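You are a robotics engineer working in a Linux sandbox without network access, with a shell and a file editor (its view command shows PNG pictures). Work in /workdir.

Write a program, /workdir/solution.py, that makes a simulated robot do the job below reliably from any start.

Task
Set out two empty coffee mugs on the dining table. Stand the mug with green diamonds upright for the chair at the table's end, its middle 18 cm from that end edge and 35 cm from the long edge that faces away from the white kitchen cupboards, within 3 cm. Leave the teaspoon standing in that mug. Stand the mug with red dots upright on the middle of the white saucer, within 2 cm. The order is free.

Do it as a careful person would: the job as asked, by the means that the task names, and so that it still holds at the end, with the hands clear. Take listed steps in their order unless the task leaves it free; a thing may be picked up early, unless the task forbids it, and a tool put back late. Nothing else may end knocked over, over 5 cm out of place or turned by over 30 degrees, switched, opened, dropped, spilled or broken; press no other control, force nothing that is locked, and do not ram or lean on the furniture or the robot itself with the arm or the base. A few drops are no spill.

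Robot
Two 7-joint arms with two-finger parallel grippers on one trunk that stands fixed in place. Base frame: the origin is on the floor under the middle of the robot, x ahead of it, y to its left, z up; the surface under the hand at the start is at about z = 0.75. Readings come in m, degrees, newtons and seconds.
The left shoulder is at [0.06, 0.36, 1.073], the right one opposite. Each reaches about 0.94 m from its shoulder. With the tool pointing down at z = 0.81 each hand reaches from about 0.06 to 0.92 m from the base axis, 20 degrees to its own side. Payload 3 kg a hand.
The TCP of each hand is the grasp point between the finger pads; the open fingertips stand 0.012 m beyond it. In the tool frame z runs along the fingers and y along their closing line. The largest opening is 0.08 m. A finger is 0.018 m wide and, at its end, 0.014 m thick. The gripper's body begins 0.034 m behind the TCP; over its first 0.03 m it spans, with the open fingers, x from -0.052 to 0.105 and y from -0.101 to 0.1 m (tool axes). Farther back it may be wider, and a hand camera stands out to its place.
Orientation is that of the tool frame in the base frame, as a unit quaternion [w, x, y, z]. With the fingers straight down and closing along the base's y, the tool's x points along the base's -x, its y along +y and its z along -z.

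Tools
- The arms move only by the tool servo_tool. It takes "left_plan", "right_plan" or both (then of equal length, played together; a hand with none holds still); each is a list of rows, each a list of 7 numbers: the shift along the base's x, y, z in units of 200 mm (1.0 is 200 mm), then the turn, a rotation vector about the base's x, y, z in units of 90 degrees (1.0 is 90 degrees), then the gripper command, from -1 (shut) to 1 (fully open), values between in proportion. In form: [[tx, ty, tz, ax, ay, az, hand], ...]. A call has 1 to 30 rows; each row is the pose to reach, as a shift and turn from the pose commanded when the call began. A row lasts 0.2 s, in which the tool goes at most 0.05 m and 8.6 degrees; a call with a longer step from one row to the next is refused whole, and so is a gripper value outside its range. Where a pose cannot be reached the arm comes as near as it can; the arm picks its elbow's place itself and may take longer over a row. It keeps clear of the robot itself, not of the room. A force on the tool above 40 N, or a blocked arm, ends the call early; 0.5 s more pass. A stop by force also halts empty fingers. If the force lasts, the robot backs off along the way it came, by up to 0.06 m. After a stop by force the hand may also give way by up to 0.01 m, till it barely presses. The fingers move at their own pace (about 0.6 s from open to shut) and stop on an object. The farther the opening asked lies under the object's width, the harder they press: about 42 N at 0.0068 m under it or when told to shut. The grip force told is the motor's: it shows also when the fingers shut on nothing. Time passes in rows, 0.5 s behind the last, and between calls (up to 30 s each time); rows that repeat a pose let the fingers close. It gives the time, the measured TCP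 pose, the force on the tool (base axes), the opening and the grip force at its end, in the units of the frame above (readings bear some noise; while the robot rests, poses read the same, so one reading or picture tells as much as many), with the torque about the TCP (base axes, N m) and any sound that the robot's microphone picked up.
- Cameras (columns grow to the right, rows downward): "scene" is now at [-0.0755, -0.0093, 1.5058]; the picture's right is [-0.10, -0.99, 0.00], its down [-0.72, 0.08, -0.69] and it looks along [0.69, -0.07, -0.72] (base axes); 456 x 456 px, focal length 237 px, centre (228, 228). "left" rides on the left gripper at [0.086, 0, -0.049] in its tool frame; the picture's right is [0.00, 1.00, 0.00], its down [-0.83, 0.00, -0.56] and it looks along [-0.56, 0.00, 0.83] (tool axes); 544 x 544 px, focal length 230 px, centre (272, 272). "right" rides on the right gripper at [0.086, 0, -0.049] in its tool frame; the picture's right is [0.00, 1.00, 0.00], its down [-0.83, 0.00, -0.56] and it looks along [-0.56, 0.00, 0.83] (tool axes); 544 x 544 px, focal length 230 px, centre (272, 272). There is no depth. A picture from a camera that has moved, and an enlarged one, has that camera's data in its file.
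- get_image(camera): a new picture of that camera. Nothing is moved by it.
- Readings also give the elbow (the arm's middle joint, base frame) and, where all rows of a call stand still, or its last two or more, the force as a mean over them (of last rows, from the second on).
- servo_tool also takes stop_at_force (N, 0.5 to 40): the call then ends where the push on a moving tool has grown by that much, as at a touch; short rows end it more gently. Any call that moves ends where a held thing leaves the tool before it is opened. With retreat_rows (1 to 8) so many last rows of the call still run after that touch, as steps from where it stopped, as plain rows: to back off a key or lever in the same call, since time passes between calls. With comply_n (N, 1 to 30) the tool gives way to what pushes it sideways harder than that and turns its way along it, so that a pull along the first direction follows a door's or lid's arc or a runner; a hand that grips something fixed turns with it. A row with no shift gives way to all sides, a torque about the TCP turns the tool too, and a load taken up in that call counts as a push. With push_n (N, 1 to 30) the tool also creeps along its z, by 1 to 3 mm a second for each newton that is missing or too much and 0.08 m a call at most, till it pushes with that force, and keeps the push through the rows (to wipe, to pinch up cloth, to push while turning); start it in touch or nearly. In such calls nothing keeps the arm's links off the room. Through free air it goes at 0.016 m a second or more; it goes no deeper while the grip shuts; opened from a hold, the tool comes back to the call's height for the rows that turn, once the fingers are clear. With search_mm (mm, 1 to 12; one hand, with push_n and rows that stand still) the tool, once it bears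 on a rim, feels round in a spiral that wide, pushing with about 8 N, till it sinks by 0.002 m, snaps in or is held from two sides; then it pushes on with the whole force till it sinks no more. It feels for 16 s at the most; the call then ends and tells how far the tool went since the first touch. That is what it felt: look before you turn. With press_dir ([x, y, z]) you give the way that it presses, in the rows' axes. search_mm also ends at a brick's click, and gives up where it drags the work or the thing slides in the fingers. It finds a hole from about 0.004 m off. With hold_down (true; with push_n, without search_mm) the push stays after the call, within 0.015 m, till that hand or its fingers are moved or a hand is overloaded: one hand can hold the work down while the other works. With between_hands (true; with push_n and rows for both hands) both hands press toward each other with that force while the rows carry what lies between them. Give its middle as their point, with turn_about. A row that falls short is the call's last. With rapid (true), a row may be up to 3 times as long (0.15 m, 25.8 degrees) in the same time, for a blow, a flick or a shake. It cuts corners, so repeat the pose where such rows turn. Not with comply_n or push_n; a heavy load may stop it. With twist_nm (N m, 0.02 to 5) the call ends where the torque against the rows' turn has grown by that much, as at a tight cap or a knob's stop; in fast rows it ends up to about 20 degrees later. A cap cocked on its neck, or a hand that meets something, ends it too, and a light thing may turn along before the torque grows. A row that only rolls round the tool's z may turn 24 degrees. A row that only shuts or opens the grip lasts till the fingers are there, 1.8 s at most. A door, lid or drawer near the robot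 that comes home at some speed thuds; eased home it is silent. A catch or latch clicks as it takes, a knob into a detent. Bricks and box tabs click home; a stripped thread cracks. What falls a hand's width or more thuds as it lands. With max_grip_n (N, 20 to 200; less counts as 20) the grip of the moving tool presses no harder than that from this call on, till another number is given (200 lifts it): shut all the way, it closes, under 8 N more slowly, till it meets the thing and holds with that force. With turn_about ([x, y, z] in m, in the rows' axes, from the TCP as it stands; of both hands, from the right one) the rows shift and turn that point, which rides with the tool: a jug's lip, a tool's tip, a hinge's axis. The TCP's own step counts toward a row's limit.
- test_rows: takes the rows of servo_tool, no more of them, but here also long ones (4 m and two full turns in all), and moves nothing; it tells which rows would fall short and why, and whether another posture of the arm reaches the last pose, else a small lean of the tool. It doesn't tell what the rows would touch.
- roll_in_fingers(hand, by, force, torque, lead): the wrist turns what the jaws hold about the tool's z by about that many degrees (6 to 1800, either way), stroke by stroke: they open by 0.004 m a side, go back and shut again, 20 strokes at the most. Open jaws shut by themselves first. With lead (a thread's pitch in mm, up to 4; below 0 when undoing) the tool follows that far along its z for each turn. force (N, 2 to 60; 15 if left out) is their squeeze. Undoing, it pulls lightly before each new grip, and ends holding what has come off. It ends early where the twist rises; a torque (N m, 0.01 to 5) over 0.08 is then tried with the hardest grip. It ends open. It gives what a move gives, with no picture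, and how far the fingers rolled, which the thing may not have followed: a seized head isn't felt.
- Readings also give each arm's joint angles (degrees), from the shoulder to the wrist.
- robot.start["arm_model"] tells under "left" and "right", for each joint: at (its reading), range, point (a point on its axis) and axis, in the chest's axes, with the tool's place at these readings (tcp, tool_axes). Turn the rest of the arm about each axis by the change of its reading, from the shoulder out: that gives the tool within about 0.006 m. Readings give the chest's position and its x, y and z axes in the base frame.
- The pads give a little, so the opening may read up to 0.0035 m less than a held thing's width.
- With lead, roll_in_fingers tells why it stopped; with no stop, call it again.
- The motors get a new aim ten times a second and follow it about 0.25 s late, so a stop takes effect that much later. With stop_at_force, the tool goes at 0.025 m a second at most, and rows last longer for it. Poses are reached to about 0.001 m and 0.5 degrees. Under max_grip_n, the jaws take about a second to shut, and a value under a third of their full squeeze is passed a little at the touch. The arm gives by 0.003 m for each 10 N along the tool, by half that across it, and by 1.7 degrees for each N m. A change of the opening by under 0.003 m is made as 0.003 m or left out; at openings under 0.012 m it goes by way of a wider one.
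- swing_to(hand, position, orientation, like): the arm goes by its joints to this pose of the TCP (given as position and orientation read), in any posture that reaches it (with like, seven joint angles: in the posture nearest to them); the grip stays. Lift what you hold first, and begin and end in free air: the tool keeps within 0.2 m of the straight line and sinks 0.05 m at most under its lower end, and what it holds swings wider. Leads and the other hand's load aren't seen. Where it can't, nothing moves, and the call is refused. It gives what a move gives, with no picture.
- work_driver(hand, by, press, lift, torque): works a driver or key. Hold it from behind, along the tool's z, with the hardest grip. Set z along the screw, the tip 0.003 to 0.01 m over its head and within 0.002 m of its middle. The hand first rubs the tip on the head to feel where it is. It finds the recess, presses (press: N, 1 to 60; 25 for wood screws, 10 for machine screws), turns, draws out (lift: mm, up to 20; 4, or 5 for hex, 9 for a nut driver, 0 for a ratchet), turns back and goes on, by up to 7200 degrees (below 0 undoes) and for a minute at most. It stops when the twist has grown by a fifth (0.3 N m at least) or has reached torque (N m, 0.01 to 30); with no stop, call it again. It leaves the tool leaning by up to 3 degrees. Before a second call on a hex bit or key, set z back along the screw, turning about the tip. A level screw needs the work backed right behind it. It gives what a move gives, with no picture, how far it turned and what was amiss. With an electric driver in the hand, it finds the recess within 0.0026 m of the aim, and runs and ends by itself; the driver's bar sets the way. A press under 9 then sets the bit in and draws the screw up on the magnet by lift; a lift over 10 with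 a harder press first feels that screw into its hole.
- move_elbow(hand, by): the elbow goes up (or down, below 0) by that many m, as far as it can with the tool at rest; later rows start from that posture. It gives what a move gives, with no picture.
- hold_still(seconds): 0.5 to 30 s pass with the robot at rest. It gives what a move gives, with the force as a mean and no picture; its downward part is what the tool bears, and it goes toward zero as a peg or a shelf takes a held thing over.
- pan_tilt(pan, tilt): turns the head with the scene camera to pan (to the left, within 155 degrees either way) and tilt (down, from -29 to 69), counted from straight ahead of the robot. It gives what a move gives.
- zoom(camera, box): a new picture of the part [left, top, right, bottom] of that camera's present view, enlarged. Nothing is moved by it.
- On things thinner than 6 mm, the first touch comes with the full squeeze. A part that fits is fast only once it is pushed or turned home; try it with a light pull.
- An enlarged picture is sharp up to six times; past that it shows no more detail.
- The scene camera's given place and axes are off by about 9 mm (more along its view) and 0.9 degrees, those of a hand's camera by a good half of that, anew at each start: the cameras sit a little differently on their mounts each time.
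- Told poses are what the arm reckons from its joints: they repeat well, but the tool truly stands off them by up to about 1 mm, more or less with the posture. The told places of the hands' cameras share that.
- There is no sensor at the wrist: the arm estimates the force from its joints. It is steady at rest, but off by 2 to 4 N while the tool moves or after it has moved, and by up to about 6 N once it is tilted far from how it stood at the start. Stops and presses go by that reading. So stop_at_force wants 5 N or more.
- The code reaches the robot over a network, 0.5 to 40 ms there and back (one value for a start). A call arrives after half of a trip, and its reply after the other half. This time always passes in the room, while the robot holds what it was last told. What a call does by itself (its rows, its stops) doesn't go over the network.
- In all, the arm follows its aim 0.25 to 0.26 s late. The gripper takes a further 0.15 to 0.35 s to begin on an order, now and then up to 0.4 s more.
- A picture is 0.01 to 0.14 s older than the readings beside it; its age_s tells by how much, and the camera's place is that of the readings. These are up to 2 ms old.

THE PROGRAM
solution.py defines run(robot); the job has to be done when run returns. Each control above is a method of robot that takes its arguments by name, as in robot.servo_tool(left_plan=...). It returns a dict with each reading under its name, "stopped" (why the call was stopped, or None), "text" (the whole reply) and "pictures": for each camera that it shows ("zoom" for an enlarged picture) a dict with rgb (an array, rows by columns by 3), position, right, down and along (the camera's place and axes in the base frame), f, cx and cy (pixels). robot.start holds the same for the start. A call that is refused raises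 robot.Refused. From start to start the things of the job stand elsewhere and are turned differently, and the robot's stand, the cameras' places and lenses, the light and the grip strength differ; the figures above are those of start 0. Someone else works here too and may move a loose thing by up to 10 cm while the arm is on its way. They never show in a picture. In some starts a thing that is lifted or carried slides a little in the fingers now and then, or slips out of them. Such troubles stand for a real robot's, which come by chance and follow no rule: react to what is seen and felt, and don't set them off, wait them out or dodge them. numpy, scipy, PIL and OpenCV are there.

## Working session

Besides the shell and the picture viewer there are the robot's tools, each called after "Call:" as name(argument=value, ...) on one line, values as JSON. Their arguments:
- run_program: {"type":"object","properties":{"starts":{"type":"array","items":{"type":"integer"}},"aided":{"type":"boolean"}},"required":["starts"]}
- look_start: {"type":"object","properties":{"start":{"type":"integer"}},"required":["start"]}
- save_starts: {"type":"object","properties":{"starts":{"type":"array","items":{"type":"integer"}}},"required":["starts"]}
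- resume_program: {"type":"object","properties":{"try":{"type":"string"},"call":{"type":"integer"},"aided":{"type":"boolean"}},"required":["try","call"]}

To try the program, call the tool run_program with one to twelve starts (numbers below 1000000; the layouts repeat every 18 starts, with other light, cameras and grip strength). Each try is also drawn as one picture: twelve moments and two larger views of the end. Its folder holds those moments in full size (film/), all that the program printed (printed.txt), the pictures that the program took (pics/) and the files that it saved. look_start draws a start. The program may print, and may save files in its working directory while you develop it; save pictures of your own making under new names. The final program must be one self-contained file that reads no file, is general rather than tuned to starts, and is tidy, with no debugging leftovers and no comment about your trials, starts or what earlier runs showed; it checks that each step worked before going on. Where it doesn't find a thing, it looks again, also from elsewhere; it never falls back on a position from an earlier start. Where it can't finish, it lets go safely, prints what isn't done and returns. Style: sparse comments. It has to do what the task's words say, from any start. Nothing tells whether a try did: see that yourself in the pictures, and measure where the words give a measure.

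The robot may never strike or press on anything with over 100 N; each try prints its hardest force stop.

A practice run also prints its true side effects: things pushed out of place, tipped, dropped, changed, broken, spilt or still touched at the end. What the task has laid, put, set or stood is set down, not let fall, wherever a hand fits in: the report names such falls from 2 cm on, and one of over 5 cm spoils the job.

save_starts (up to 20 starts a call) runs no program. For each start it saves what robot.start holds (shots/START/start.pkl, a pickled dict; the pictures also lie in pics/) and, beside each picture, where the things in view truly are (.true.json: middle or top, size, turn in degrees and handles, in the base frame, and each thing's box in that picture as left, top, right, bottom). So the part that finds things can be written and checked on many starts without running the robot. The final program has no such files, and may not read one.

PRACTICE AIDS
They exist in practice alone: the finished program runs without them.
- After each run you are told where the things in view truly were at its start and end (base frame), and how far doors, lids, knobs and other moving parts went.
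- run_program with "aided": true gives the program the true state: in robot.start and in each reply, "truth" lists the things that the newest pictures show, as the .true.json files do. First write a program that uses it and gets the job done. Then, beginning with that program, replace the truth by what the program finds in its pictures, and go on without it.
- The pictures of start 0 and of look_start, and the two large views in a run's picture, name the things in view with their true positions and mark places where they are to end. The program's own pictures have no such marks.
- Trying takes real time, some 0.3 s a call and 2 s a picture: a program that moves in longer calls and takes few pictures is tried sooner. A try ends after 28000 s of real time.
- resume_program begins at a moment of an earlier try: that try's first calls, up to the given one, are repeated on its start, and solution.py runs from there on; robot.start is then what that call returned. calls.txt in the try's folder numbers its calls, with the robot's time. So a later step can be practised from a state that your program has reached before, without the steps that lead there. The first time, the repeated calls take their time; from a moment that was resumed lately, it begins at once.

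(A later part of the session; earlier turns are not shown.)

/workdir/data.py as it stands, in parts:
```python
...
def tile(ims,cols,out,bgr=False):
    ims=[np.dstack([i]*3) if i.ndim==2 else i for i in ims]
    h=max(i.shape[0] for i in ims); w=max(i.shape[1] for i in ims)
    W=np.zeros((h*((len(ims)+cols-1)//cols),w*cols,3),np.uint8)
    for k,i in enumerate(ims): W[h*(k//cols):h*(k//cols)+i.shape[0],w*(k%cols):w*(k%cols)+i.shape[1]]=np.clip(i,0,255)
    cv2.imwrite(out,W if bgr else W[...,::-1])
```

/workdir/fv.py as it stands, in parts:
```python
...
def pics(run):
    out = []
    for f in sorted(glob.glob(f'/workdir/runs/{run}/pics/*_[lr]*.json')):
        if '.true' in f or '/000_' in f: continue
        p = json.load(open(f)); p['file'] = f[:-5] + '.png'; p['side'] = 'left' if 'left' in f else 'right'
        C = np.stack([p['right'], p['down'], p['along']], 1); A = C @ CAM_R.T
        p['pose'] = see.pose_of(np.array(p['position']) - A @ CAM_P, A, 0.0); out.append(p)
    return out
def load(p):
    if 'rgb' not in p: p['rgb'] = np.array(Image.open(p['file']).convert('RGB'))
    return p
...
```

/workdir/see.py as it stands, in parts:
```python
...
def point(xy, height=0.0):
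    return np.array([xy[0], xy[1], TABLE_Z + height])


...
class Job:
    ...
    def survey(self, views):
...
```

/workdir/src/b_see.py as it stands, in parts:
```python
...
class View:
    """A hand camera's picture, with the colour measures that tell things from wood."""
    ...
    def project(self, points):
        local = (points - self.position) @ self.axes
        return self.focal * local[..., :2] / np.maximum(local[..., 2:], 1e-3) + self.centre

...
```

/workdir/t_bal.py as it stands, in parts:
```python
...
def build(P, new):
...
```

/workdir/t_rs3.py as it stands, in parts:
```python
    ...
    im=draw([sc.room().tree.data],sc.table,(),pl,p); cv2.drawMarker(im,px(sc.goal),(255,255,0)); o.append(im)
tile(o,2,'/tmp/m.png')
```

View /workdir/runs/033_start505/film.png

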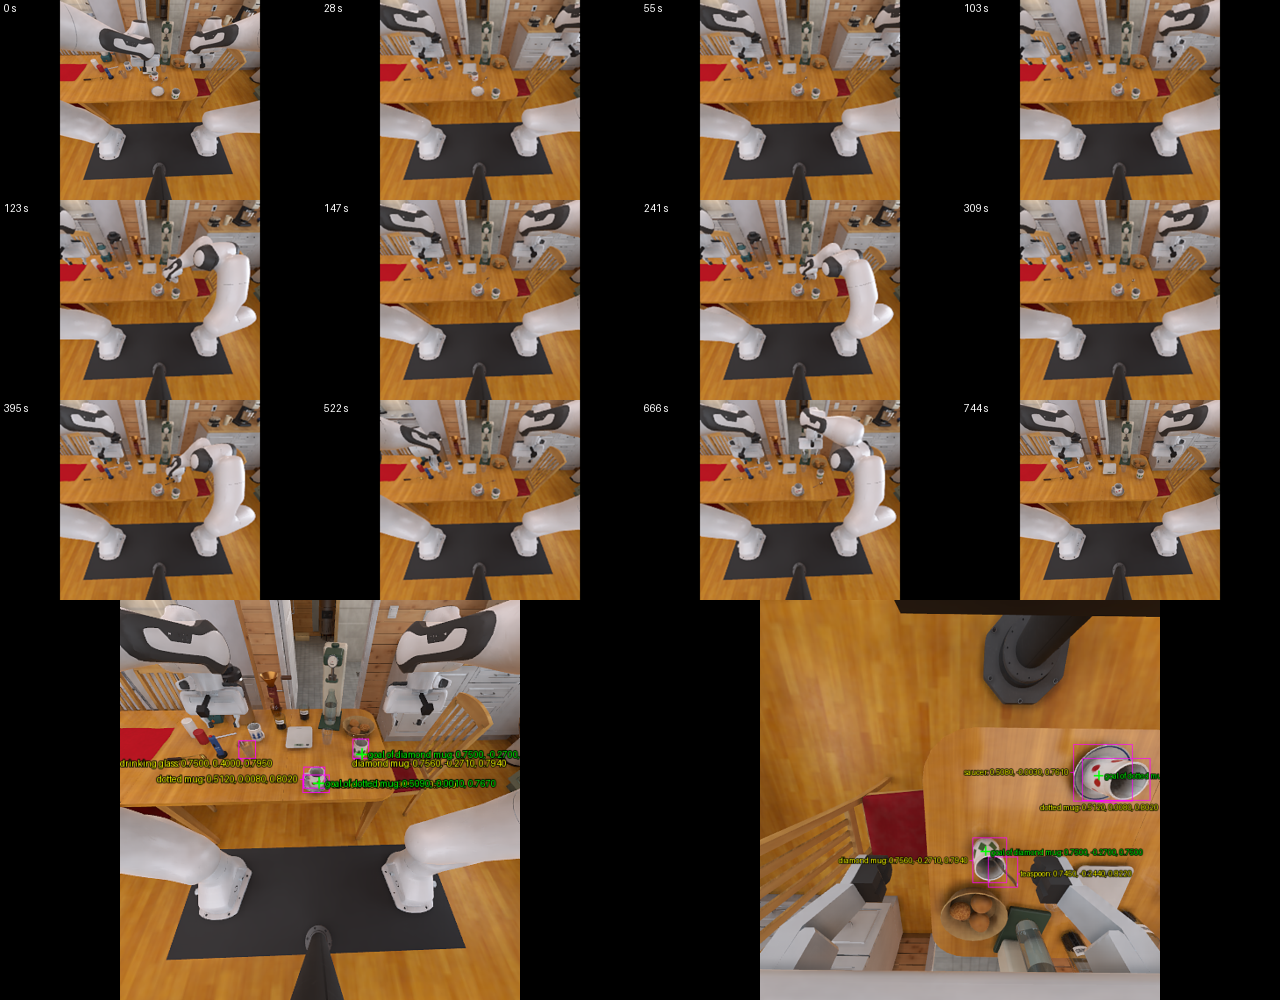

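Call:
run_program(starts=[506,509,510,511,512,513,514,515,516,517])

```text
start 506: the program ran to its end; ended at 370 s after 193 calls; force stops 0; side effects: none; picture: runs/034_start506/film.png
truly, at the start (base frame, m): diamond mug middle [0.525, -0.129, 0.794], turned 0.0 degrees; east half dining table top top [0.96, 0.35, 0.75], turned -90.0 degrees; teaspoon middle [0.67, 0.029, 0.757], turned -46.0 degrees; dotted mug middle [0.687, 0.243, 0.794], turned 90.0 degrees; saucer middle [0.478, 0.092, 0.761], turned 41.0 degrees; kitchen scale tare button middle [0.814, 0.145, 0.769], slid to -0.0 (shut 0.0, open 0.002); drinking glass middle [0.85, 0.02, 0.795], turned -90.0 degrees; kitchen scale middle [0.9, 0.2, 0.759], turned -90.0 degrees
truly, at the end (base frame, m): diamond mug middle [0.761, -0.172, 0.794], turned -4.0 degrees; east half dining table top top [0.96, 0.35, 0.75], turned -90.0 degrees; teaspoon middle [0.731, -0.144, 0.823], turned -65.0 degrees; dotted mug middle [0.477, 0.1, 0.802], turned 91.0 degrees; saucer middle [0.478, 0.092, 0.761], turned 41.0 degrees; drinking glass middle [0.75, 0.5, 0.795], turned -90.0 degrees
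truly, parts that move: kitchen scale tare button slides from 0 (shut) to 2 (open) mm: -0 at the start, -0 to -0 on the way, -0 at the end; candle lighter gas slider slides from 0 (shut) to 12 (open) mm: 0 at the start, 0 to 0 on the way, 0 at the end; soda maker head slides from 0 (shut) to 52 (open) mm: 0.2 at the start, 0.2 to 0.2 on the way, 0.2 at the end; candle lighter igniter slides from 0 (shut) to 3 (open) mm: -0 at the start, -0 to -0 on the way, -0 at the end; soda maker gas button slides from 0 (shut) to 8 (open) mm: -0 at the start, -0 to -0 on the way, -0 at the end
Looking again: the mug is not where it was seen
Done.

start 509: the program ran to its end; ended at 994 s after 428 calls; force stops 0; side effects: none; picture: runs/034_start509/film.png
truly, at the start (base frame, m): diamond mug middle [0.629, -0.252, 0.794], turned 0.0 degrees; east half dining table top top [0.91, 0.3, 0.75], turned -90.0 degrees; teaspoon middle [0.642, -0.051, 0.757], turned -76.0 degrees; dotted mug middle [0.688, 0.158, 0.794], turned 90.0 degrees; saucer middle [0.412, 0.058, 0.761], turned 179.0 degrees; kitchen scale tare button middle [0.764, 0.095, 0.769], slid to -0.0 (shut 0.0, open 0.002); drinking glass middle [0.8, -0.03, 0.795], turned -90.0 degrees; kitchen scale middle [0.85, 0.15, 0.759], turned -90.0 degrees
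truly, at the end (base frame, m): diamond mug middle [0.708, -0.22, 0.794], turned -1.0 degrees; east half dining table top top [0.91, 0.3, 0.75], turned -90.0 degrees; teaspoon middle [0.72, -0.22, 0.823], turned 179.0 degrees; dotted mug middle [0.419, 0.066, 0.802], turned 82.0 degrees; saucer middle [0.412, 0.058, 0.761], turned 178.0 degrees; drinking glass middle [0.7, 0.45, 0.795], turned -90.0 degrees; candle lighter igniter middle [0.699, 0.622, 0.889], slid to -0.0 (shut 0.0, open 0.003); candle lighter gas slider middle [0.679, 0.619, 0.842], slid to 0.0 (shut 0.0, open 0.012)
truly, parts that move: kitchen scale tare button slides from 0 (shut) to 2 (open) mm: -0 at the start, -0 to -0 on the way, -0 at the end; candle lighter igniter slides from 0 (shut) to 3 (open) mm: -0 at the start, -0 to -0 on the way, -0 at the end; candle lighter gas slider slides from 0 (shut) to 12 (open) mm: 0 at the start, 0 to 0 on the way, 0 at the end; soda maker head slides from 0 (shut) to 52 (open) mm: 0.2 at the start, 0.2 to 0.2 on the way, 0.2 at the end; soda maker gas button slides from 0 (shut) to 8 (open) mm: -0 at the start, -0 to -0 on the way, -0 at the end
Looking again: the mug is not where it was seen
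Looking again: stopped in row 5 (right hand): the held thing left the tool; the commanded pose is now the measured one
Looking again: stopped in row 5 (right hand): the held thing left the tool; the commanded pose is now the measured one
Looking again: stopped in row 4 (right hand): the held thing left the tool; the commanded pose is now the measured one
Looking again: the fingers do not hold what they should
Looking again: stopped in row 4 (right hand): the held thing left the tool; the commanded pose is now the measured one
Looking again: the fingers do not hold what they should
Done.

start 510: the program ran to its end; ended at 312 s after 163 calls; force stops 0; side effects: none; picture: runs/034_start510/film.png
truly, at the start (base frame, m): diamond mug middle [0.61, -0.125, 0.794], turned 0.0 degrees; east half dining table top top [0.91, 0.35, 0.75], turned -90.0 degrees; teaspoon middle [0.668, 0.104, 0.757], turned -66.0 degrees; dotted mug middle [0.673, 0.263, 0.794], turned 90.0 degrees; saucer middle [0.501, 0.264, 0.761], turned 31.0 degrees; kitchen scale tare button middle [0.764, 0.145, 0.769], slid to -0.0 (shut 0.0, open 0.002); drinking glass middle [0.7, 0.5, 0.795], turned -90.0 degrees; kitchen scale middle [0.85, 0.2, 0.759], turned -90.0 degrees; cardamom bun middle [0.889, -0.177, 0.775]; cardamom bun middle [0.928, -0.245, 0.774]; drinking glass middle [0.8, 0.02, 0.795], turned -90.0 degrees; spruce mug middle [0.852, 0.466, 0.794], turned -120.0 degrees; bun basket middle [0.93, -0.2, 0.774], turned -90.0 degrees
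truly, at the end (base frame, m): diamond mug middle [0.707, -0.171, 0.794], turned -5.0 degrees; east half dining table top top [0.91, 0.35, 0.75], turned -90.0 degrees; teaspoon middle [0.677, -0.142, 0.824], turned -62.0 degrees; dotted mug middle [0.496, 0.271, 0.802], turned 93.0 degrees; saucer middle [0.501, 0.264, 0.761], turned 31.0 degrees; drinking glass middle [0.7, 0.5, 0.795], turned -90.0 degrees
truly, parts that move: kitchen scale tare button slides from 0 (shut) to 2 (open) mm: -0 at the start, -0 to -0 on the way, -0 at the end; candle lighter gas slider slides from 0 (shut) to 12 (open) mm: 0 at the start, 0 to 0 on the way, 0 at the end; soda maker head slides from 0 (shut) to 52 (open) mm: 0.2 at the start, 0.2 to 0.2 on the way, 0.2 at the end; soda maker gas button slides from 0 (shut) to 8 (open) mm: -0 at the start, -0 to -0 on the way, -0 at the end; candle lighter igniter slides from 0 (shut) to 3 (open) mm: -0 at the start, -0 to -0 on the way, -0 at the end
Looking again: the mug is not where it was seen
Done.

start 511: the program ran to its end; ended at 354 s after 163 calls; force stops 0; side effects: none; picture: runs/034_start511/film.png
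truly, at the start (base frame, m): diamond mug middle [0.5, -0.09, 0.794], turned 0.0 degrees; east half dining table top top [1.01, 0.35, 0.75], turned -90.0 degrees; teaspoon middle [0.742, 0.056, 0.757], turned -91.0 degrees; dotted mug middle [0.763, 0.243, 0.794], turned 90.0 degrees; saucer middle [0.584, 0.142, 0.761], turned -55.0 degrees
truly, at the end (base frame, m): diamond mug middle [0.805, -0.168, 0.794], turned -2.0 degrees; east half dining table top top [1.01, 0.35, 0.75], turned -90.0 degrees; teaspoon middle [0.795, -0.138, 0.823], turned -101.0 degrees; dotted mug middle [0.585, 0.153, 0.802], turned 84.0 degrees; saucer middle [0.584, 0.142, 0.761], turned -55.0 degrees
truly, parts that move: candle lighter igniter slides from 0 (shut) to 3 (open) mm: -0 at the start, -0 to -0 on the way, -0 at the end; candle lighter gas slider slides from 0 (shut) to 12 (open) mm: 0 at the start, 0 to 0 on the way, 0 at the end; kitchen scale tare button slides from 0 (shut) to 2 (open) mm: -0 at the start, -0 to -0 on the way, -0 at the end; soda maker head slides from 0 (shut) to 52 (open) mm: 0.2 at the start, 0.2 to 0.2 on the way, 0.2 at the end; soda maker gas button slides from 0 (shut) to 8 (open) mm: -0 at the start, -0 to -0 on the way, -0 at the end
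Looking again: the spoon is not where it was seen
Done.

start 512: the program ran to its end; ended at 427 s after 201 calls; force stops 0; side effects: none; picture: runs/034_start512/film.png
truly, at the start (base frame, m): diamond mug middle [0.52, -0.05, 0.794], turned 0.0 degrees; east half dining table top top [0.91, 0.3, 0.75], turned -90.0 degrees; teaspoon middle [0.619, -0.059, 0.757], turned 82.0 degrees; dotted mug middle [0.681, 0.094, 0.794], turned 90.0 degrees; saucer middle [0.488, 0.125, 0.761], turned 19.0 degrees; kitchen scale tare button middle [0.764, 0.095, 0.769], slid to -0.0 (shut 0.0, open 0.002); cardamom bun middle [0.889, -0.227, 0.775]; drinking glass middle [0.7, 0.45, 0.795], turned -90.0 degrees; drinking glass middle [0.8, -0.03, 0.795], turned -90.0 degrees; soda maker head middle [0.994, -0.059, 1.047], slid to 0.0002 (shut 0.0, open 0.052); cardamom bun middle [0.928, -0.294, 0.774]; bun basket middle [0.93, -0.25, 0.774], turned -90.0 degrees; kitchen scale middle [0.85, 0.15, 0.759], turned -90.0 degrees
truly, at the end (base frame, m): diamond mug middle [0.706, -0.226, 0.794], turned 8.0 degrees; east half dining table top top [0.91, 0.3, 0.75], turned -90.0 degrees; teaspoon middle [0.686, -0.201, 0.823], turned -75.0 degrees; dotted mug middle [0.488, 0.133, 0.802], turned 90.0 degrees; saucer middle [0.488, 0.125, 0.761], turned 19.0 degrees; drinking glass middle [0.7, 0.45, 0.795], turned -90.0 degrees; candle lighter igniter middle [0.699, 0.622, 0.889], slid to -0.0 (shut 0.0, open 0.003); candle lighter gas slider middle [0.679, 0.619, 0.842], slid to 0.0 (shut 0.0, open 0.012)
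truly, parts that move: kitchen scale tare button slides from 0 (shut) to 2 (open) mm: -0 at the start, -0 to -0 on the way, -0 at the end; soda maker head slides from 0 (shut) to 52 (open) mm: 0.2 at the start, 0.2 to 0.2 on the way, 0.2 at the end; candle lighter gas slider slides from 0 (shut) to 12 (open) mm: 0 at the start, 0 to 0 on the way, 0 at the end; candle lighter igniter slides from 0 (shut) to 3 (open) mm: -0 at the start, -0 to -0 on the way, -0 at the end
Done.

start 513: the program ran to its end; ended at 451 s after 203 calls; force stops 0; side effects: none; picture: runs/034_start513/film.png
truly, at the start (base frame, m): diamond mug middle [0.695, -0.079, 0.794], turned 0.0 degrees; east half dining table top top [1.01, 0.35, 0.75], turned -90.0 degrees; teaspoon middle [0.819, 0.002, 0.757], turned 77.0 degrees; dotted mug middle [0.754, 0.323, 0.794], turned 90.0 degrees; saucer middle [0.622, 0.091, 0.761], turned -28.0 degrees
truly, at the end (base frame, m): diamond mug middle [0.807, -0.169, 0.794], turned 0.0 degrees; east half dining table top top [1.01, 0.35, 0.75], turned -90.0 degrees; teaspoon middle [0.786, -0.14, 0.824], turned -81.0 degrees; dotted mug middle [0.621, 0.101, 0.802], turned 86.0 degrees; saucer middle [0.622, 0.091, 0.761], turned -28.0 degrees
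truly, parts that move: candle lighter gas slider slides from 0 (shut) to 12 (open) mm: 0 at the start, 0 to 0 on the way, 0 at the end; kitchen scale tare button slides from 0 (shut) to 2 (open) mm: -0 at the start, -0 to -0 on the way, -0 at the end; soda maker head slides from 0 (shut) to 52 (open) mm: 0.2 at the start, 0.2 to 0.2 on the way, 0.2 at the end; candle lighter igniter slides from 0 (shut) to 3 (open) mm: -0 at the start, -0 to -0 on the way, -0 at the end; soda maker gas button slides from 0 (shut) to 8 (open) mm: -0 at the start, -0 to -0 on the way, -0 at the end
Done.

start 514: the program ran to its end; ended at 394 s after 174 calls; force stops 0; side effects: none; picture: runs/034_start514/film.png
truly, at the start (base frame, m): diamond mug middle [0.627, -0.265, 0.794], turned 0.0 degrees; east half dining table top top [1.01, 0.25, 0.75], turned -90.0 degrees; teaspoon middle [0.78, -0.08, 0.757], turned -90.0 degrees; dotted mug middle [0.731, 0.145, 0.794], turned 90.0 degrees; saucer middle [0.52, 0.034, 0.761], turned 159.0 degrees
truly, at the end (base frame, m): diamond mug middle [0.811, -0.27, 0.794], turned 0.0 degrees; east half dining table top top [1.01, 0.25, 0.75], turned -90.0 degrees; teaspoon middle [0.8, -0.24, 0.824], turned -99.0 degrees; dotted mug middle [0.518, 0.042, 0.802], turned 92.0 degrees; saucer middle [0.52, 0.034, 0.761], turned 159.0 degrees
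truly, parts that move: candle lighter igniter slides from 0 (shut) to 3 (open) mm: -0 at the start, -0 to -0 on the way, -0 at the end; candle lighter gas slider slides from 0 (shut) to 12 (open) mm: 0 at the start, 0 to 0 on the way, 0 at the end; kitchen scale tare button slides from 0 (shut) to 2 (open) mm: -0 at the start, -0 to -0 on the way, -0 at the end; soda maker head slides from 0 (shut) to 52 (open) mm: 0.2 at the start, 0.2 to 0.2 on the way, 0.2 at the end
Done.

start 515: the program ran to its end; ended at 508 s after 226 calls; force stops 0; side effects: none; picture: runs/034_start515/film.png
truly, at the start (base frame, m): diamond mug middle [0.592, -0.181, 0.794], turned 0.0 degrees; east half dining table top top [0.96, 0.3, 0.75], turned -90.0 degrees; teaspoon middle [0.696, -0.113, 0.757], turned 180.0 degrees; dotted mug middle [0.675, 0.032, 0.794], turned 90.0 degrees; saucer middle [0.524, 0.012, 0.761], turned 96.0 degrees
truly, at the end (base frame, m): diamond mug middle [0.761, -0.222, 0.794], turned 5.0 degrees; east half dining table top top [0.96, 0.3, 0.75], turned -90.0 degrees; teaspoon middle [0.726, -0.215, 0.816], turned -4.0 degrees; dotted mug middle [0.529, 0.018, 0.802], turned 82.0 degrees; saucer middle [0.524, 0.012, 0.761], turned 96.0 degrees; drinking glass middle [0.75, 0.45, 0.795], turned -90.0 degrees; candle lighter igniter middle [0.749, 0.622, 0.889], slid to -0.0 (shut 0.0, open 0.003)
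truly, parts that move: candle lighter igniter slides from 0 (shut) to 3 (open) mm: -0 at the start, -0 to -0 on the way, -0 at the end; candle lighter gas slider slides from 0 (shut) to 12 (open) mm: 0 at the start, 0 to 0 on the way, 0 at the end; kitchen scale tare button slides from 0 (shut) to 2 (open) mm: -0 at the start, -0 to -0 on the way, -0 at the end; soda maker head slides from 0 (shut) to 52 (open) mm: 0.2 at the start, 0.2 to 0.2 on the way, 0.2 at the end
Looking again: stopped in row 4 (right hand): the held thing left the tool; the commanded pose is now the measured one
Looking again: the spoon has turned in the fingers
Done.

start 516: the program ran to its end; ended at 443 s after 202 calls; force stops 0; side effects: none; picture: runs/034_start516/film.png
truly, at the start (base frame, m): diamond mug middle [0.512, -0.206, 0.794], turned 0.0 degrees; east half dining table top top [1.01, 0.3, 0.75], turned -90.0 degrees; teaspoon middle [0.79, 0.002, 0.757], turned 99.0 degrees; dotted mug middle [0.723, 0.155, 0.794], turned 90.0 degrees; saucer middle [0.521, 0.23, 0.761], turned 119.0 degrees
truly, at the end (base frame, m): diamond mug middle [0.812, -0.213, 0.794], turned -5.0 degrees; east half dining table top top [1.01, 0.3, 0.75], turned -90.0 degrees; teaspoon middle [0.793, -0.183, 0.823], turned -79.0 degrees; dotted mug middle [0.518, 0.236, 0.802], turned 99.0 degrees; saucer middle [0.521, 0.23, 0.761], turned 119.0 degrees
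truly, parts that move: candle lighter igniter slides from 0 (shut) to 3 (open) mm: -0 at the start, -0 to -0 on the way, -0 at the end; candle lighter gas slider slides from 0 (shut) to 12 (open) mm: 0 at the start, 0 to 0 on the way, 0 at the end; kitchen scale tare button slides from 0 (shut) to 2 (open) mm: -0 at the start, -0 to -0 on the way, -0 at the end; soda maker head slides from 0 (shut) to 52 (open) mm: 0.2 at the start, 0.2 to 0.2 on the way, 0.2 at the end
Looking again: stopped in row 6 (left hand): the held thing left the tool; the commanded pose is now the measured one
Done.

start 517: the program ran to its end; ended at 388 s after 171 calls; force stops 0; side effects: none; picture: runs/034_start517/film.png
truly, at the start (base frame, m): diamond mug middle [0.574, -0.126, 0.794], turned 0.0 degrees; east half dining table top top [0.91, 0.35, 0.75], turned -90.0 degrees; teaspoon middle [0.7, 0.103, 0.757], turned 87.0 degrees; dotted mug middle [0.631, 0.262, 0.794], turned 90.0 degrees; saucer middle [0.481, 0.064, 0.761], turned -170.0 degrees; kitchen scale tare button middle [0.764, 0.145, 0.769], slid to -0.0 (shut 0.0, open 0.002); drinking glass middle [0.7, 0.5, 0.795], turned -90.0 degrees; kitchen scale middle [0.85, 0.2, 0.759], turned -90.0 degrees
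truly, at the end (base frame, m): diamond mug middle [0.715, -0.173, 0.794], turned 2.0 degrees; east half dining table top top [0.91, 0.35, 0.75], turned -90.0 degrees; teaspoon middle [0.705, -0.203, 0.823], turned 100.0 degrees; dotted mug middle [0.487, 0.073, 0.802], turned 82.0 degrees; saucer middle [0.481, 0.064, 0.761], turned -170.0 degrees; drinking glass middle [0.7, 0.5, 0.795], turned -90.0 degrees
truly, parts that move: kitchen scale tare button slides from 0 (shut) to 2 (open) mm: -0 at the start, -0 to -0 on the way, -0 at the end; candle lighter gas slider slides from 0 (shut) to 12 (open) mm: 0 at the start, 0 to 0 on the way, 0 at the end; soda maker head slides from 0 (shut) to 52 (open) mm: 0.2 at the start, 0.2 to 0.2 on the way, 0.2 at the end; soda maker gas button slides from 0 (shut) to 8 (open) mm: -0 at the start, -0 to -0 on the way, -0 at the end; candle lighter igniter slides from 0 (shut) to 3 (open) mm: -0 at the start, -0 to -0 on the way, -0 at the end
Done.
```

```bash
cd /workdir && cat > t_mv.py <<'E'
from t_bal import *; from see import *
np.set_printoptions(precision=3)
def one(r):
    P=pics(r); std=np.array([p['pose'][:3] for p in P[:6]]); out=[r]
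    job,V,arms=build([load(p) for p in P[:6]],True); i=0
    while i<len(P):
        if i+6<=len(P) and np.abs(np.array([p['pose'][:3] for p in P[i:i+6]])-std).max()<0.01:
            V=[View(load(p),p['pose'],0.08,arms[p['side']].mount,arms[p['side']].gains) for p in P[i:i+6]]
            try:
                s=job.survey(V); out.append(f"  {P[i]['file'][-13:]} dot {s.dotted.xy} dia {s.diamond.xy} sau {s.saucer} spoon {s.spoon and (s.spoon.xy, round(s.spoon.yaw))} in {s.contents is not None}")
            except Impasse as e: out.append(f'  {e}')
            i+=6
        else:
            if P[i]['pose'][2]<1.02: out.append(f"      look {P[i]['file'][-13:]} {P[i]['pose']}")
            i+=1
    return '\n'.join(out)
if __name__=='__main__':
    with Pool(2) as p: print('\n'.join(p.map(one,sys.argv[1:],1)))
E
python t_mv.py 034_start509 034_start506 034_start510 034_start515; ls runs/034_start515/film
```

```text
034_start509
  /005_left.png dot [0.687 0.142] dia [ 0.611 -0.252] sau [0.415 0.058] spoon (array([ 0.64, -0.05]), 284) in False
      look /020_left.png [ 0.693  0.105  0.921  7.847  0.216 -0.037]
      look /023_left.png [ 0.695  0.107  0.862  7.832  0.219 -0.011]
  /029_left.png dot [0.661 0.058] dia [ 0.611 -0.252] sau [0.415 0.059] spoon (array([ 0.64 , -0.051]), 285) in False
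      look 045_right.png [ 0.654  0.023  0.92  -8.011  0.302 -0.448]
      look 048_right.png [ 0.657  0.023  0.86  -8.007 -0.053  0.102]
      look 056_right.png [ 0.409  0.018  0.862 -8.045  0.188 -0.344]
  /069_left.png dot [0.415 0.051] dia [ 0.611 -0.251] sau [0.413 0.057] spoon (array([ 0.639, -0.051]), 284) in False
      look 085_right.png [ 0.61  -0.216  0.919 -0.298 -0.091 -0.072]
      look 088_right.png [ 0.612 -0.215  0.861 -0.27  -0.047 -0.081]
  /106_left.png dot [0.415 0.05 ] dia [ 0.69 -0.22] sau [0.413 0.057] spoon (array([ 0.64 , -0.051]), 284) in False
      look 121_right.png [  0.635  -0.027   0.864 104.327  30.579  -0.315]
      look 123_right.png [  0.637  -0.028   0.796 102.725  29.948   0.078]
  /139_left.png dot [0.415 0.05 ] dia [ 0.69  -0.219] sau [0.414 0.056] spoon (array([0.617, 0.027]), 284) in False
      look 154_right.png [  0.612   0.05    0.864 104.489  30.203  -0.463]
      look 156_right.png [  0.611   0.051   0.795 104.962  30.121   0.051]
  /175_left.png dot [0.415 0.05 ] dia [ 0.69 -0.22] sau [0.413 0.057] spoon (array([0.548, 0.095]), 296) in False
      look 190_right.png [  0.569   0.051   0.864 129.226 -11.858   0.007]
      look 192_right.png [  0.571   0.05    0.792 129.716 -11.867   0.065]
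  /210_left.png dot [0.415 0.05 ] dia [ 0.69  -0.219] sau [0.413 0.058] spoon (array([0.569, 0.171]), 290) in False
      look 224_right.png [  0.559   0.196   0.863 111.092  18.272  -0.179]
      look 226_right.png [  0.559   0.195   0.794 111.091  18.267  -0.177]
  /245_left.png dot [0.415 0.05 ] dia [ 0.69  -0.219] sau [0.414 0.056] spoon (array([0.517, 0.055]), 287) in False
      look 265_right.png [ 0.601 -0.261  1.019 75.056 -6.647 -0.032]
      look 274_right.png [  0.533   0.009   0.863 107.263 -22.215  -0.14 ]
      look 276_right.png [  0.536   0.01    0.793 108.838 -21.661   0.098]
  /287_left.png dot [0.415 0.05 ] dia [ 0.689 -0.22 ] sau [0.413 0.057] spoon (array([0.51 , 0.077]), 288) in False
      look 307_right.png [ 0.599 -0.262  1.02  74.751 -6.86  -0.451]
      look 316_right.png [  0.529   0.028   0.862 122.241 -11.723  -0.393]
      look 318_right.png [  0.532   0.035   0.792 125.617 -11.795   0.066]
  /335_left.png dot [0.415 0.05 ] dia [ 0.69 -0.22] sau [0.413 0.057] spoon (array([0.529, 0.08 ]), 286) in False
      look 355_right.png [ 0.601 -0.26   1.019 74.907 -6.565 -0.354]
      look 364_right.png [  0.545   0.032   0.863 121.433 -12.032   0.033]
      look 366_right.png [  0.551   0.038   0.792 125.606 -11.606   0.181]
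  /383_left.png dot [0.415 0.05 ] dia [ 0.689 -0.22 ] sau [0.413 0.057] spoon (array([0.564, 0.164]), 284) in False
      look 404_right.png [ 0.6   -0.262  1.019 74.602 -6.778 -0.067]
      look 413_right.png [ 0.575  0.115  0.862 72.482  0.167 -0.039]
      look 415_right.png [ 0.575  0.121  0.791 71.955  0.209 -0.023]
  /426_left.png dot [0.415 0.05 ] dia [ 0.69 -0.22] sau [0.414 0.056] spoon (array([0.615, 0.18 ]), 237) in False
      look /440_left.png [ 0.63   0.203  0.865 57.084 29.815  0.03 ]
      look /442_left.png [ 0.638  0.209  0.795 52.415 30.233 -0.205]
      look /453_left.png [  0.719  -0.219   0.961  -0.314 -46.034  -0.046]
  /464_left.png dot [0.415 0.05 ] dia [ 0.69 -0.22] sau [0.414 0.058] spoon None in True
034_start506
  /004_left.png dot [0.686 0.227] dia [ 0.509 -0.129] sau [0.477 0.092] spoon (array([0.67 , 0.029]), 316) in False
      look /020_left.png [ 0.681  0.19   0.921 -8.124  0.225 -0.064]
      look /023_left.png [ 0.682  0.19   0.861 -8.131  0.273 -0.055]
  /029_left.png dot [0.706 0.3  ] dia [ 0.509 -0.129] sau [0.477 0.093] spoon (array([0.67 , 0.029]), 315) in False
      look /045_left.png [ 0.709  0.265  0.92   7.884 -0.002 -0.095]
      look /048_left.png [ 0.711  0.264  0.861  7.883  0.028 -0.086]
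      look /056_left.png [ 0.481  0.052  0.863  7.76   0.022 -0.108]
  /068_left.png dot [0.47  0.084] dia [ 0.509 -0.129] sau [0.476 0.092] spoon (array([0.67 , 0.029]), 316) in False
      look /084_left.png [ 0.467  0.048  0.928 -4.149 -0.153 -0.058]
      look /087_left.png [ 0.468  0.046  0.869 -4.109  0.398 -0.113]
      look /095_left.png [ 0.475  0.045  0.862 -3.702  0.131  0.046]
  /106_left.png dot [0.477 0.085] dia [ 0.509 -0.129] sau [0.477 0.088] spoon (array([0.67 , 0.029]), 316) in False
      look 121_right.png [ 0.508 -0.094  0.919 -0.141  0.184 -0.106]
      look 123_right.png [ 0.508 -0.092  0.862 -0.108  0.184 -0.097]
  /139_left.png dot [0.477 0.084] dia [ 0.744 -0.171] sau [0.478 0.087] spoon (array([0.67 , 0.029]), 316) in False
      look /154_left.png [  0.671   0.026   0.862 -44.575   0.145  -0.208]
      look /156_left.png [  0.672   0.025   0.792 -45.572   0.188  -0.224]
  /174_left.png dot [0.477 0.085] dia [ 0.744 -0.171] sau [0.476 0.092] spoon (array([ 0.601, -0.118]), 301) in False
      look 188_right.png [  0.587  -0.095   0.866 120.634  30.273  -0.334]
      look 190_right.png [  0.585  -0.095   0.794 119.058  30.233  -0.113]
      look 202_right.png [  0.73   -0.147   0.96  119.787 -45.882  -0.028]
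  /214_left.png dot [0.477 0.084] dia [ 0.744 -0.17 ] sau [0.476 0.092] spoon None in True
034_start510
  /004_left.png dot [0.673 0.244] dia [ 0.592 -0.125] sau [0.502 0.262] spoon (array([0.665, 0.106]), 295) in False
      look /020_left.png [ 0.679  0.21   0.92  12.19   0.179  0.13 ]
      look /023_left.png [ 0.682  0.211  0.862 12.179  0.206  0.142]
  /029_left.png dot [0.681 0.298] dia [ 0.592 -0.124] sau [0.501 0.262] spoon (array([0.665, 0.107]), 295) in False
      look /045_left.png [ 0.687  0.262  0.921 11.97   0.173 -0.064]
      look /048_left.png [ 0.689  0.264  0.862 11.946  0.124 -0.051]
      look /056_left.png [ 0.507  0.222  0.863 12.104  0.132 -0.057]
  /067_left.png dot [0.497 0.254] dia [ 0.593 -0.125] sau [0.499 0.263] spoon (array([0.665, 0.106]), 295) in False
      look 083_right.png [ 0.593 -0.089  0.92  -0.194  0.401 -0.309]
      look 085_right.png [ 0.593 -0.088  0.863 -0.2   -0.116 -0.307]
  /102_left.png dot [0.496 0.253] dia [ 0.689 -0.168] sau [0.5   0.262] spoon (array([0.665, 0.106]), 296) in False
      look /117_left.png [  0.649   0.142   0.862 -64.543   0.274   0.069]
      look /119_left.png [  0.652   0.138   0.792 -66.003  -0.161  -0.143]
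  /137_left.png dot [0.497 0.254] dia [ 0.689 -0.168] sau [0.499 0.262] spoon (array([0.597, 0.041]), 301) in False
      look 152_right.png [  0.585   0.065   0.866 120.788  30.181  -0.305]
      look 154_right.png [  0.585   0.064   0.794 121.218  30.137  -0.214]
      look 166_right.png [  0.676  -0.145   0.959 119.82  -45.965  -0.159]
  /180_left.png dot [0.497 0.254] dia [ 0.689 -0.168] sau [0.499 0.262] spoon None in True
034_start515
  /006_left.png dot [0.676 0.016] dia [ 0.575 -0.181] sau [0.527 0.011] spoon (array([ 0.698, -0.112]), 181) in False
      look /021_left.png [ 0.671 -0.019  0.921 -7.947  0.048 -0.131]
      look /024_left.png [ 0.671 -0.021  0.862 -8.384  0.571 -0.086]
      look /032_left.png [ 0.521 -0.03   0.863 -8.267  0.33   0.126]
  /043_left.png dot [0.528 0.002] dia [ 0.575 -0.181] sau [0.526 0.01 ] spoon (array([ 0.7  , -0.112]), 181) in False
      look /058_left.png [  0.579   0.342   1.02  -74.967  -6.802  -0.157]
      look 076_right.png [ 0.575 -0.217  0.919  0.192  0.361  0.027]
      look 078_right.png [ 0.576 -0.218  0.861 -0.309 -0.146 -0.105]
  /096_left.png dot [0.528 0.003] dia [ 0.745 -0.223] sau [0.526 0.011] spoon (array([ 0.698, -0.113]), 178) in False
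      look 111_right.png [  0.649  -0.111   0.863 -16.794   0.141  -0.547]
      look 113_right.png [  0.649  -0.112   0.792 -15.788   0.165  -0.074]
  /132_left.png dot [0.528 0.002] dia [ 0.745 -0.222] sau [0.526 0.011] spoon (array([ 0.548, -0.239]), 275) in False
      look 147_right.png [ 0.545 -0.214  0.864 95.209 30.22  -0.013]
      look 149_right.png [ 0.545 -0.213  0.796 95.201 30.233 -0.052]
  /165_left.png dot [0.528 0.003] dia [ 0.745 -0.222] sau [0.526 0.011] spoon (array([ 0.539, -0.189]), 277) in False
      look 179_right.png [ 0.536 -0.163  0.865 96.658 18.41  -0.273]
      look 181_right.png [ 0.536 -0.163  0.794 96.137 18.384 -0.201]
      look 193_right.png [  0.74   -0.194   0.96   99.595 -57.766   0.158]
  /204_left.png dot [0.528 0.002] dia [ 0.745 -0.222] sau [0.526 0.01 ] spoon (array([ 0.557, -0.186]), 290) in False
      look 218_right.png [  0.548  -0.162   0.865 110.295  18.199  -0.02 ]
      look 220_right.png [  0.548  -0.161   0.794 110.289  18.2    -0.016]
      look 232_right.png [  0.751  -0.195   0.959  80.093 -57.617   0.204]
  /244_left.png dot [0.528 0.003] dia [ 0.744 -0.223] sau [0.526 0.011] spoon None in True
00_0s.png
01_29s.png
02_49s.png
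03_63s.png
04_113s.png
05_162s.png
06_194s.png
07_255s.png
08_299s.png
09_355s.png
10_442s.png
11_508s.png
```

View /workdir/runs/034_start515/film.png

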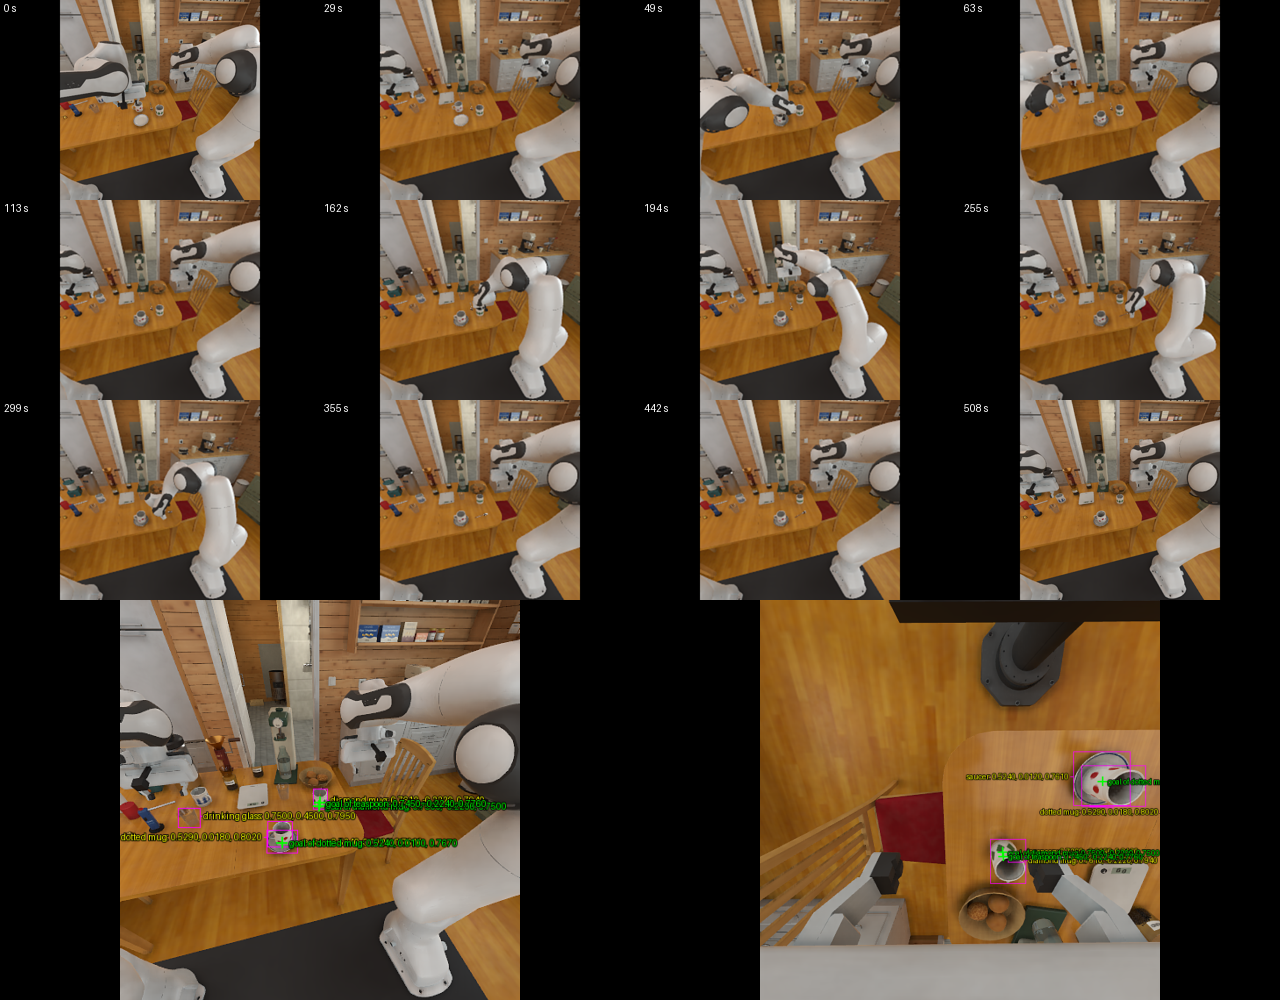

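```bash
cd /workdir && cat > t_fin.py <<'E'
import sys; from fv import *; from see import *; from data import tile
out=[]
for r in sys.argv[1:]:
    s=int(r.split('start')[1])%18
    import data; G=data.load(s)[1]; P=pics(r)[-6:]
    for goal,cand in ((G['top']+[-.21,-.52],(P[3],P[4],P[5])),(G['saucer'],P)):
        best=None
        for p in cand:
            v=View(load(p),p['pose'],0.08,np.zeros(6),np.ones(3)); c=v.project(point(goal,0.06))
            free=min(c[0],544-c[0],c[1],345-c[1]+40)
            if best is None or free>best[0]: best=free,p,c
        _,p,c=best; im=cv2.getRectSubPix(p['rgb'],(130,130),tuple(map(float,c))); im=cv2.resize(im,None,fx=2,fy=2,interpolation=cv2.INTER_CUBIC)
        out.append(cv2.putText(im,r[-3:],(4,18),0,0.6,(255,255,255),2))
tile(out,6,'/tmp/m.png')
E
python t_fin.py $(ls runs | grep ^034)
```

```text
(no output)
```

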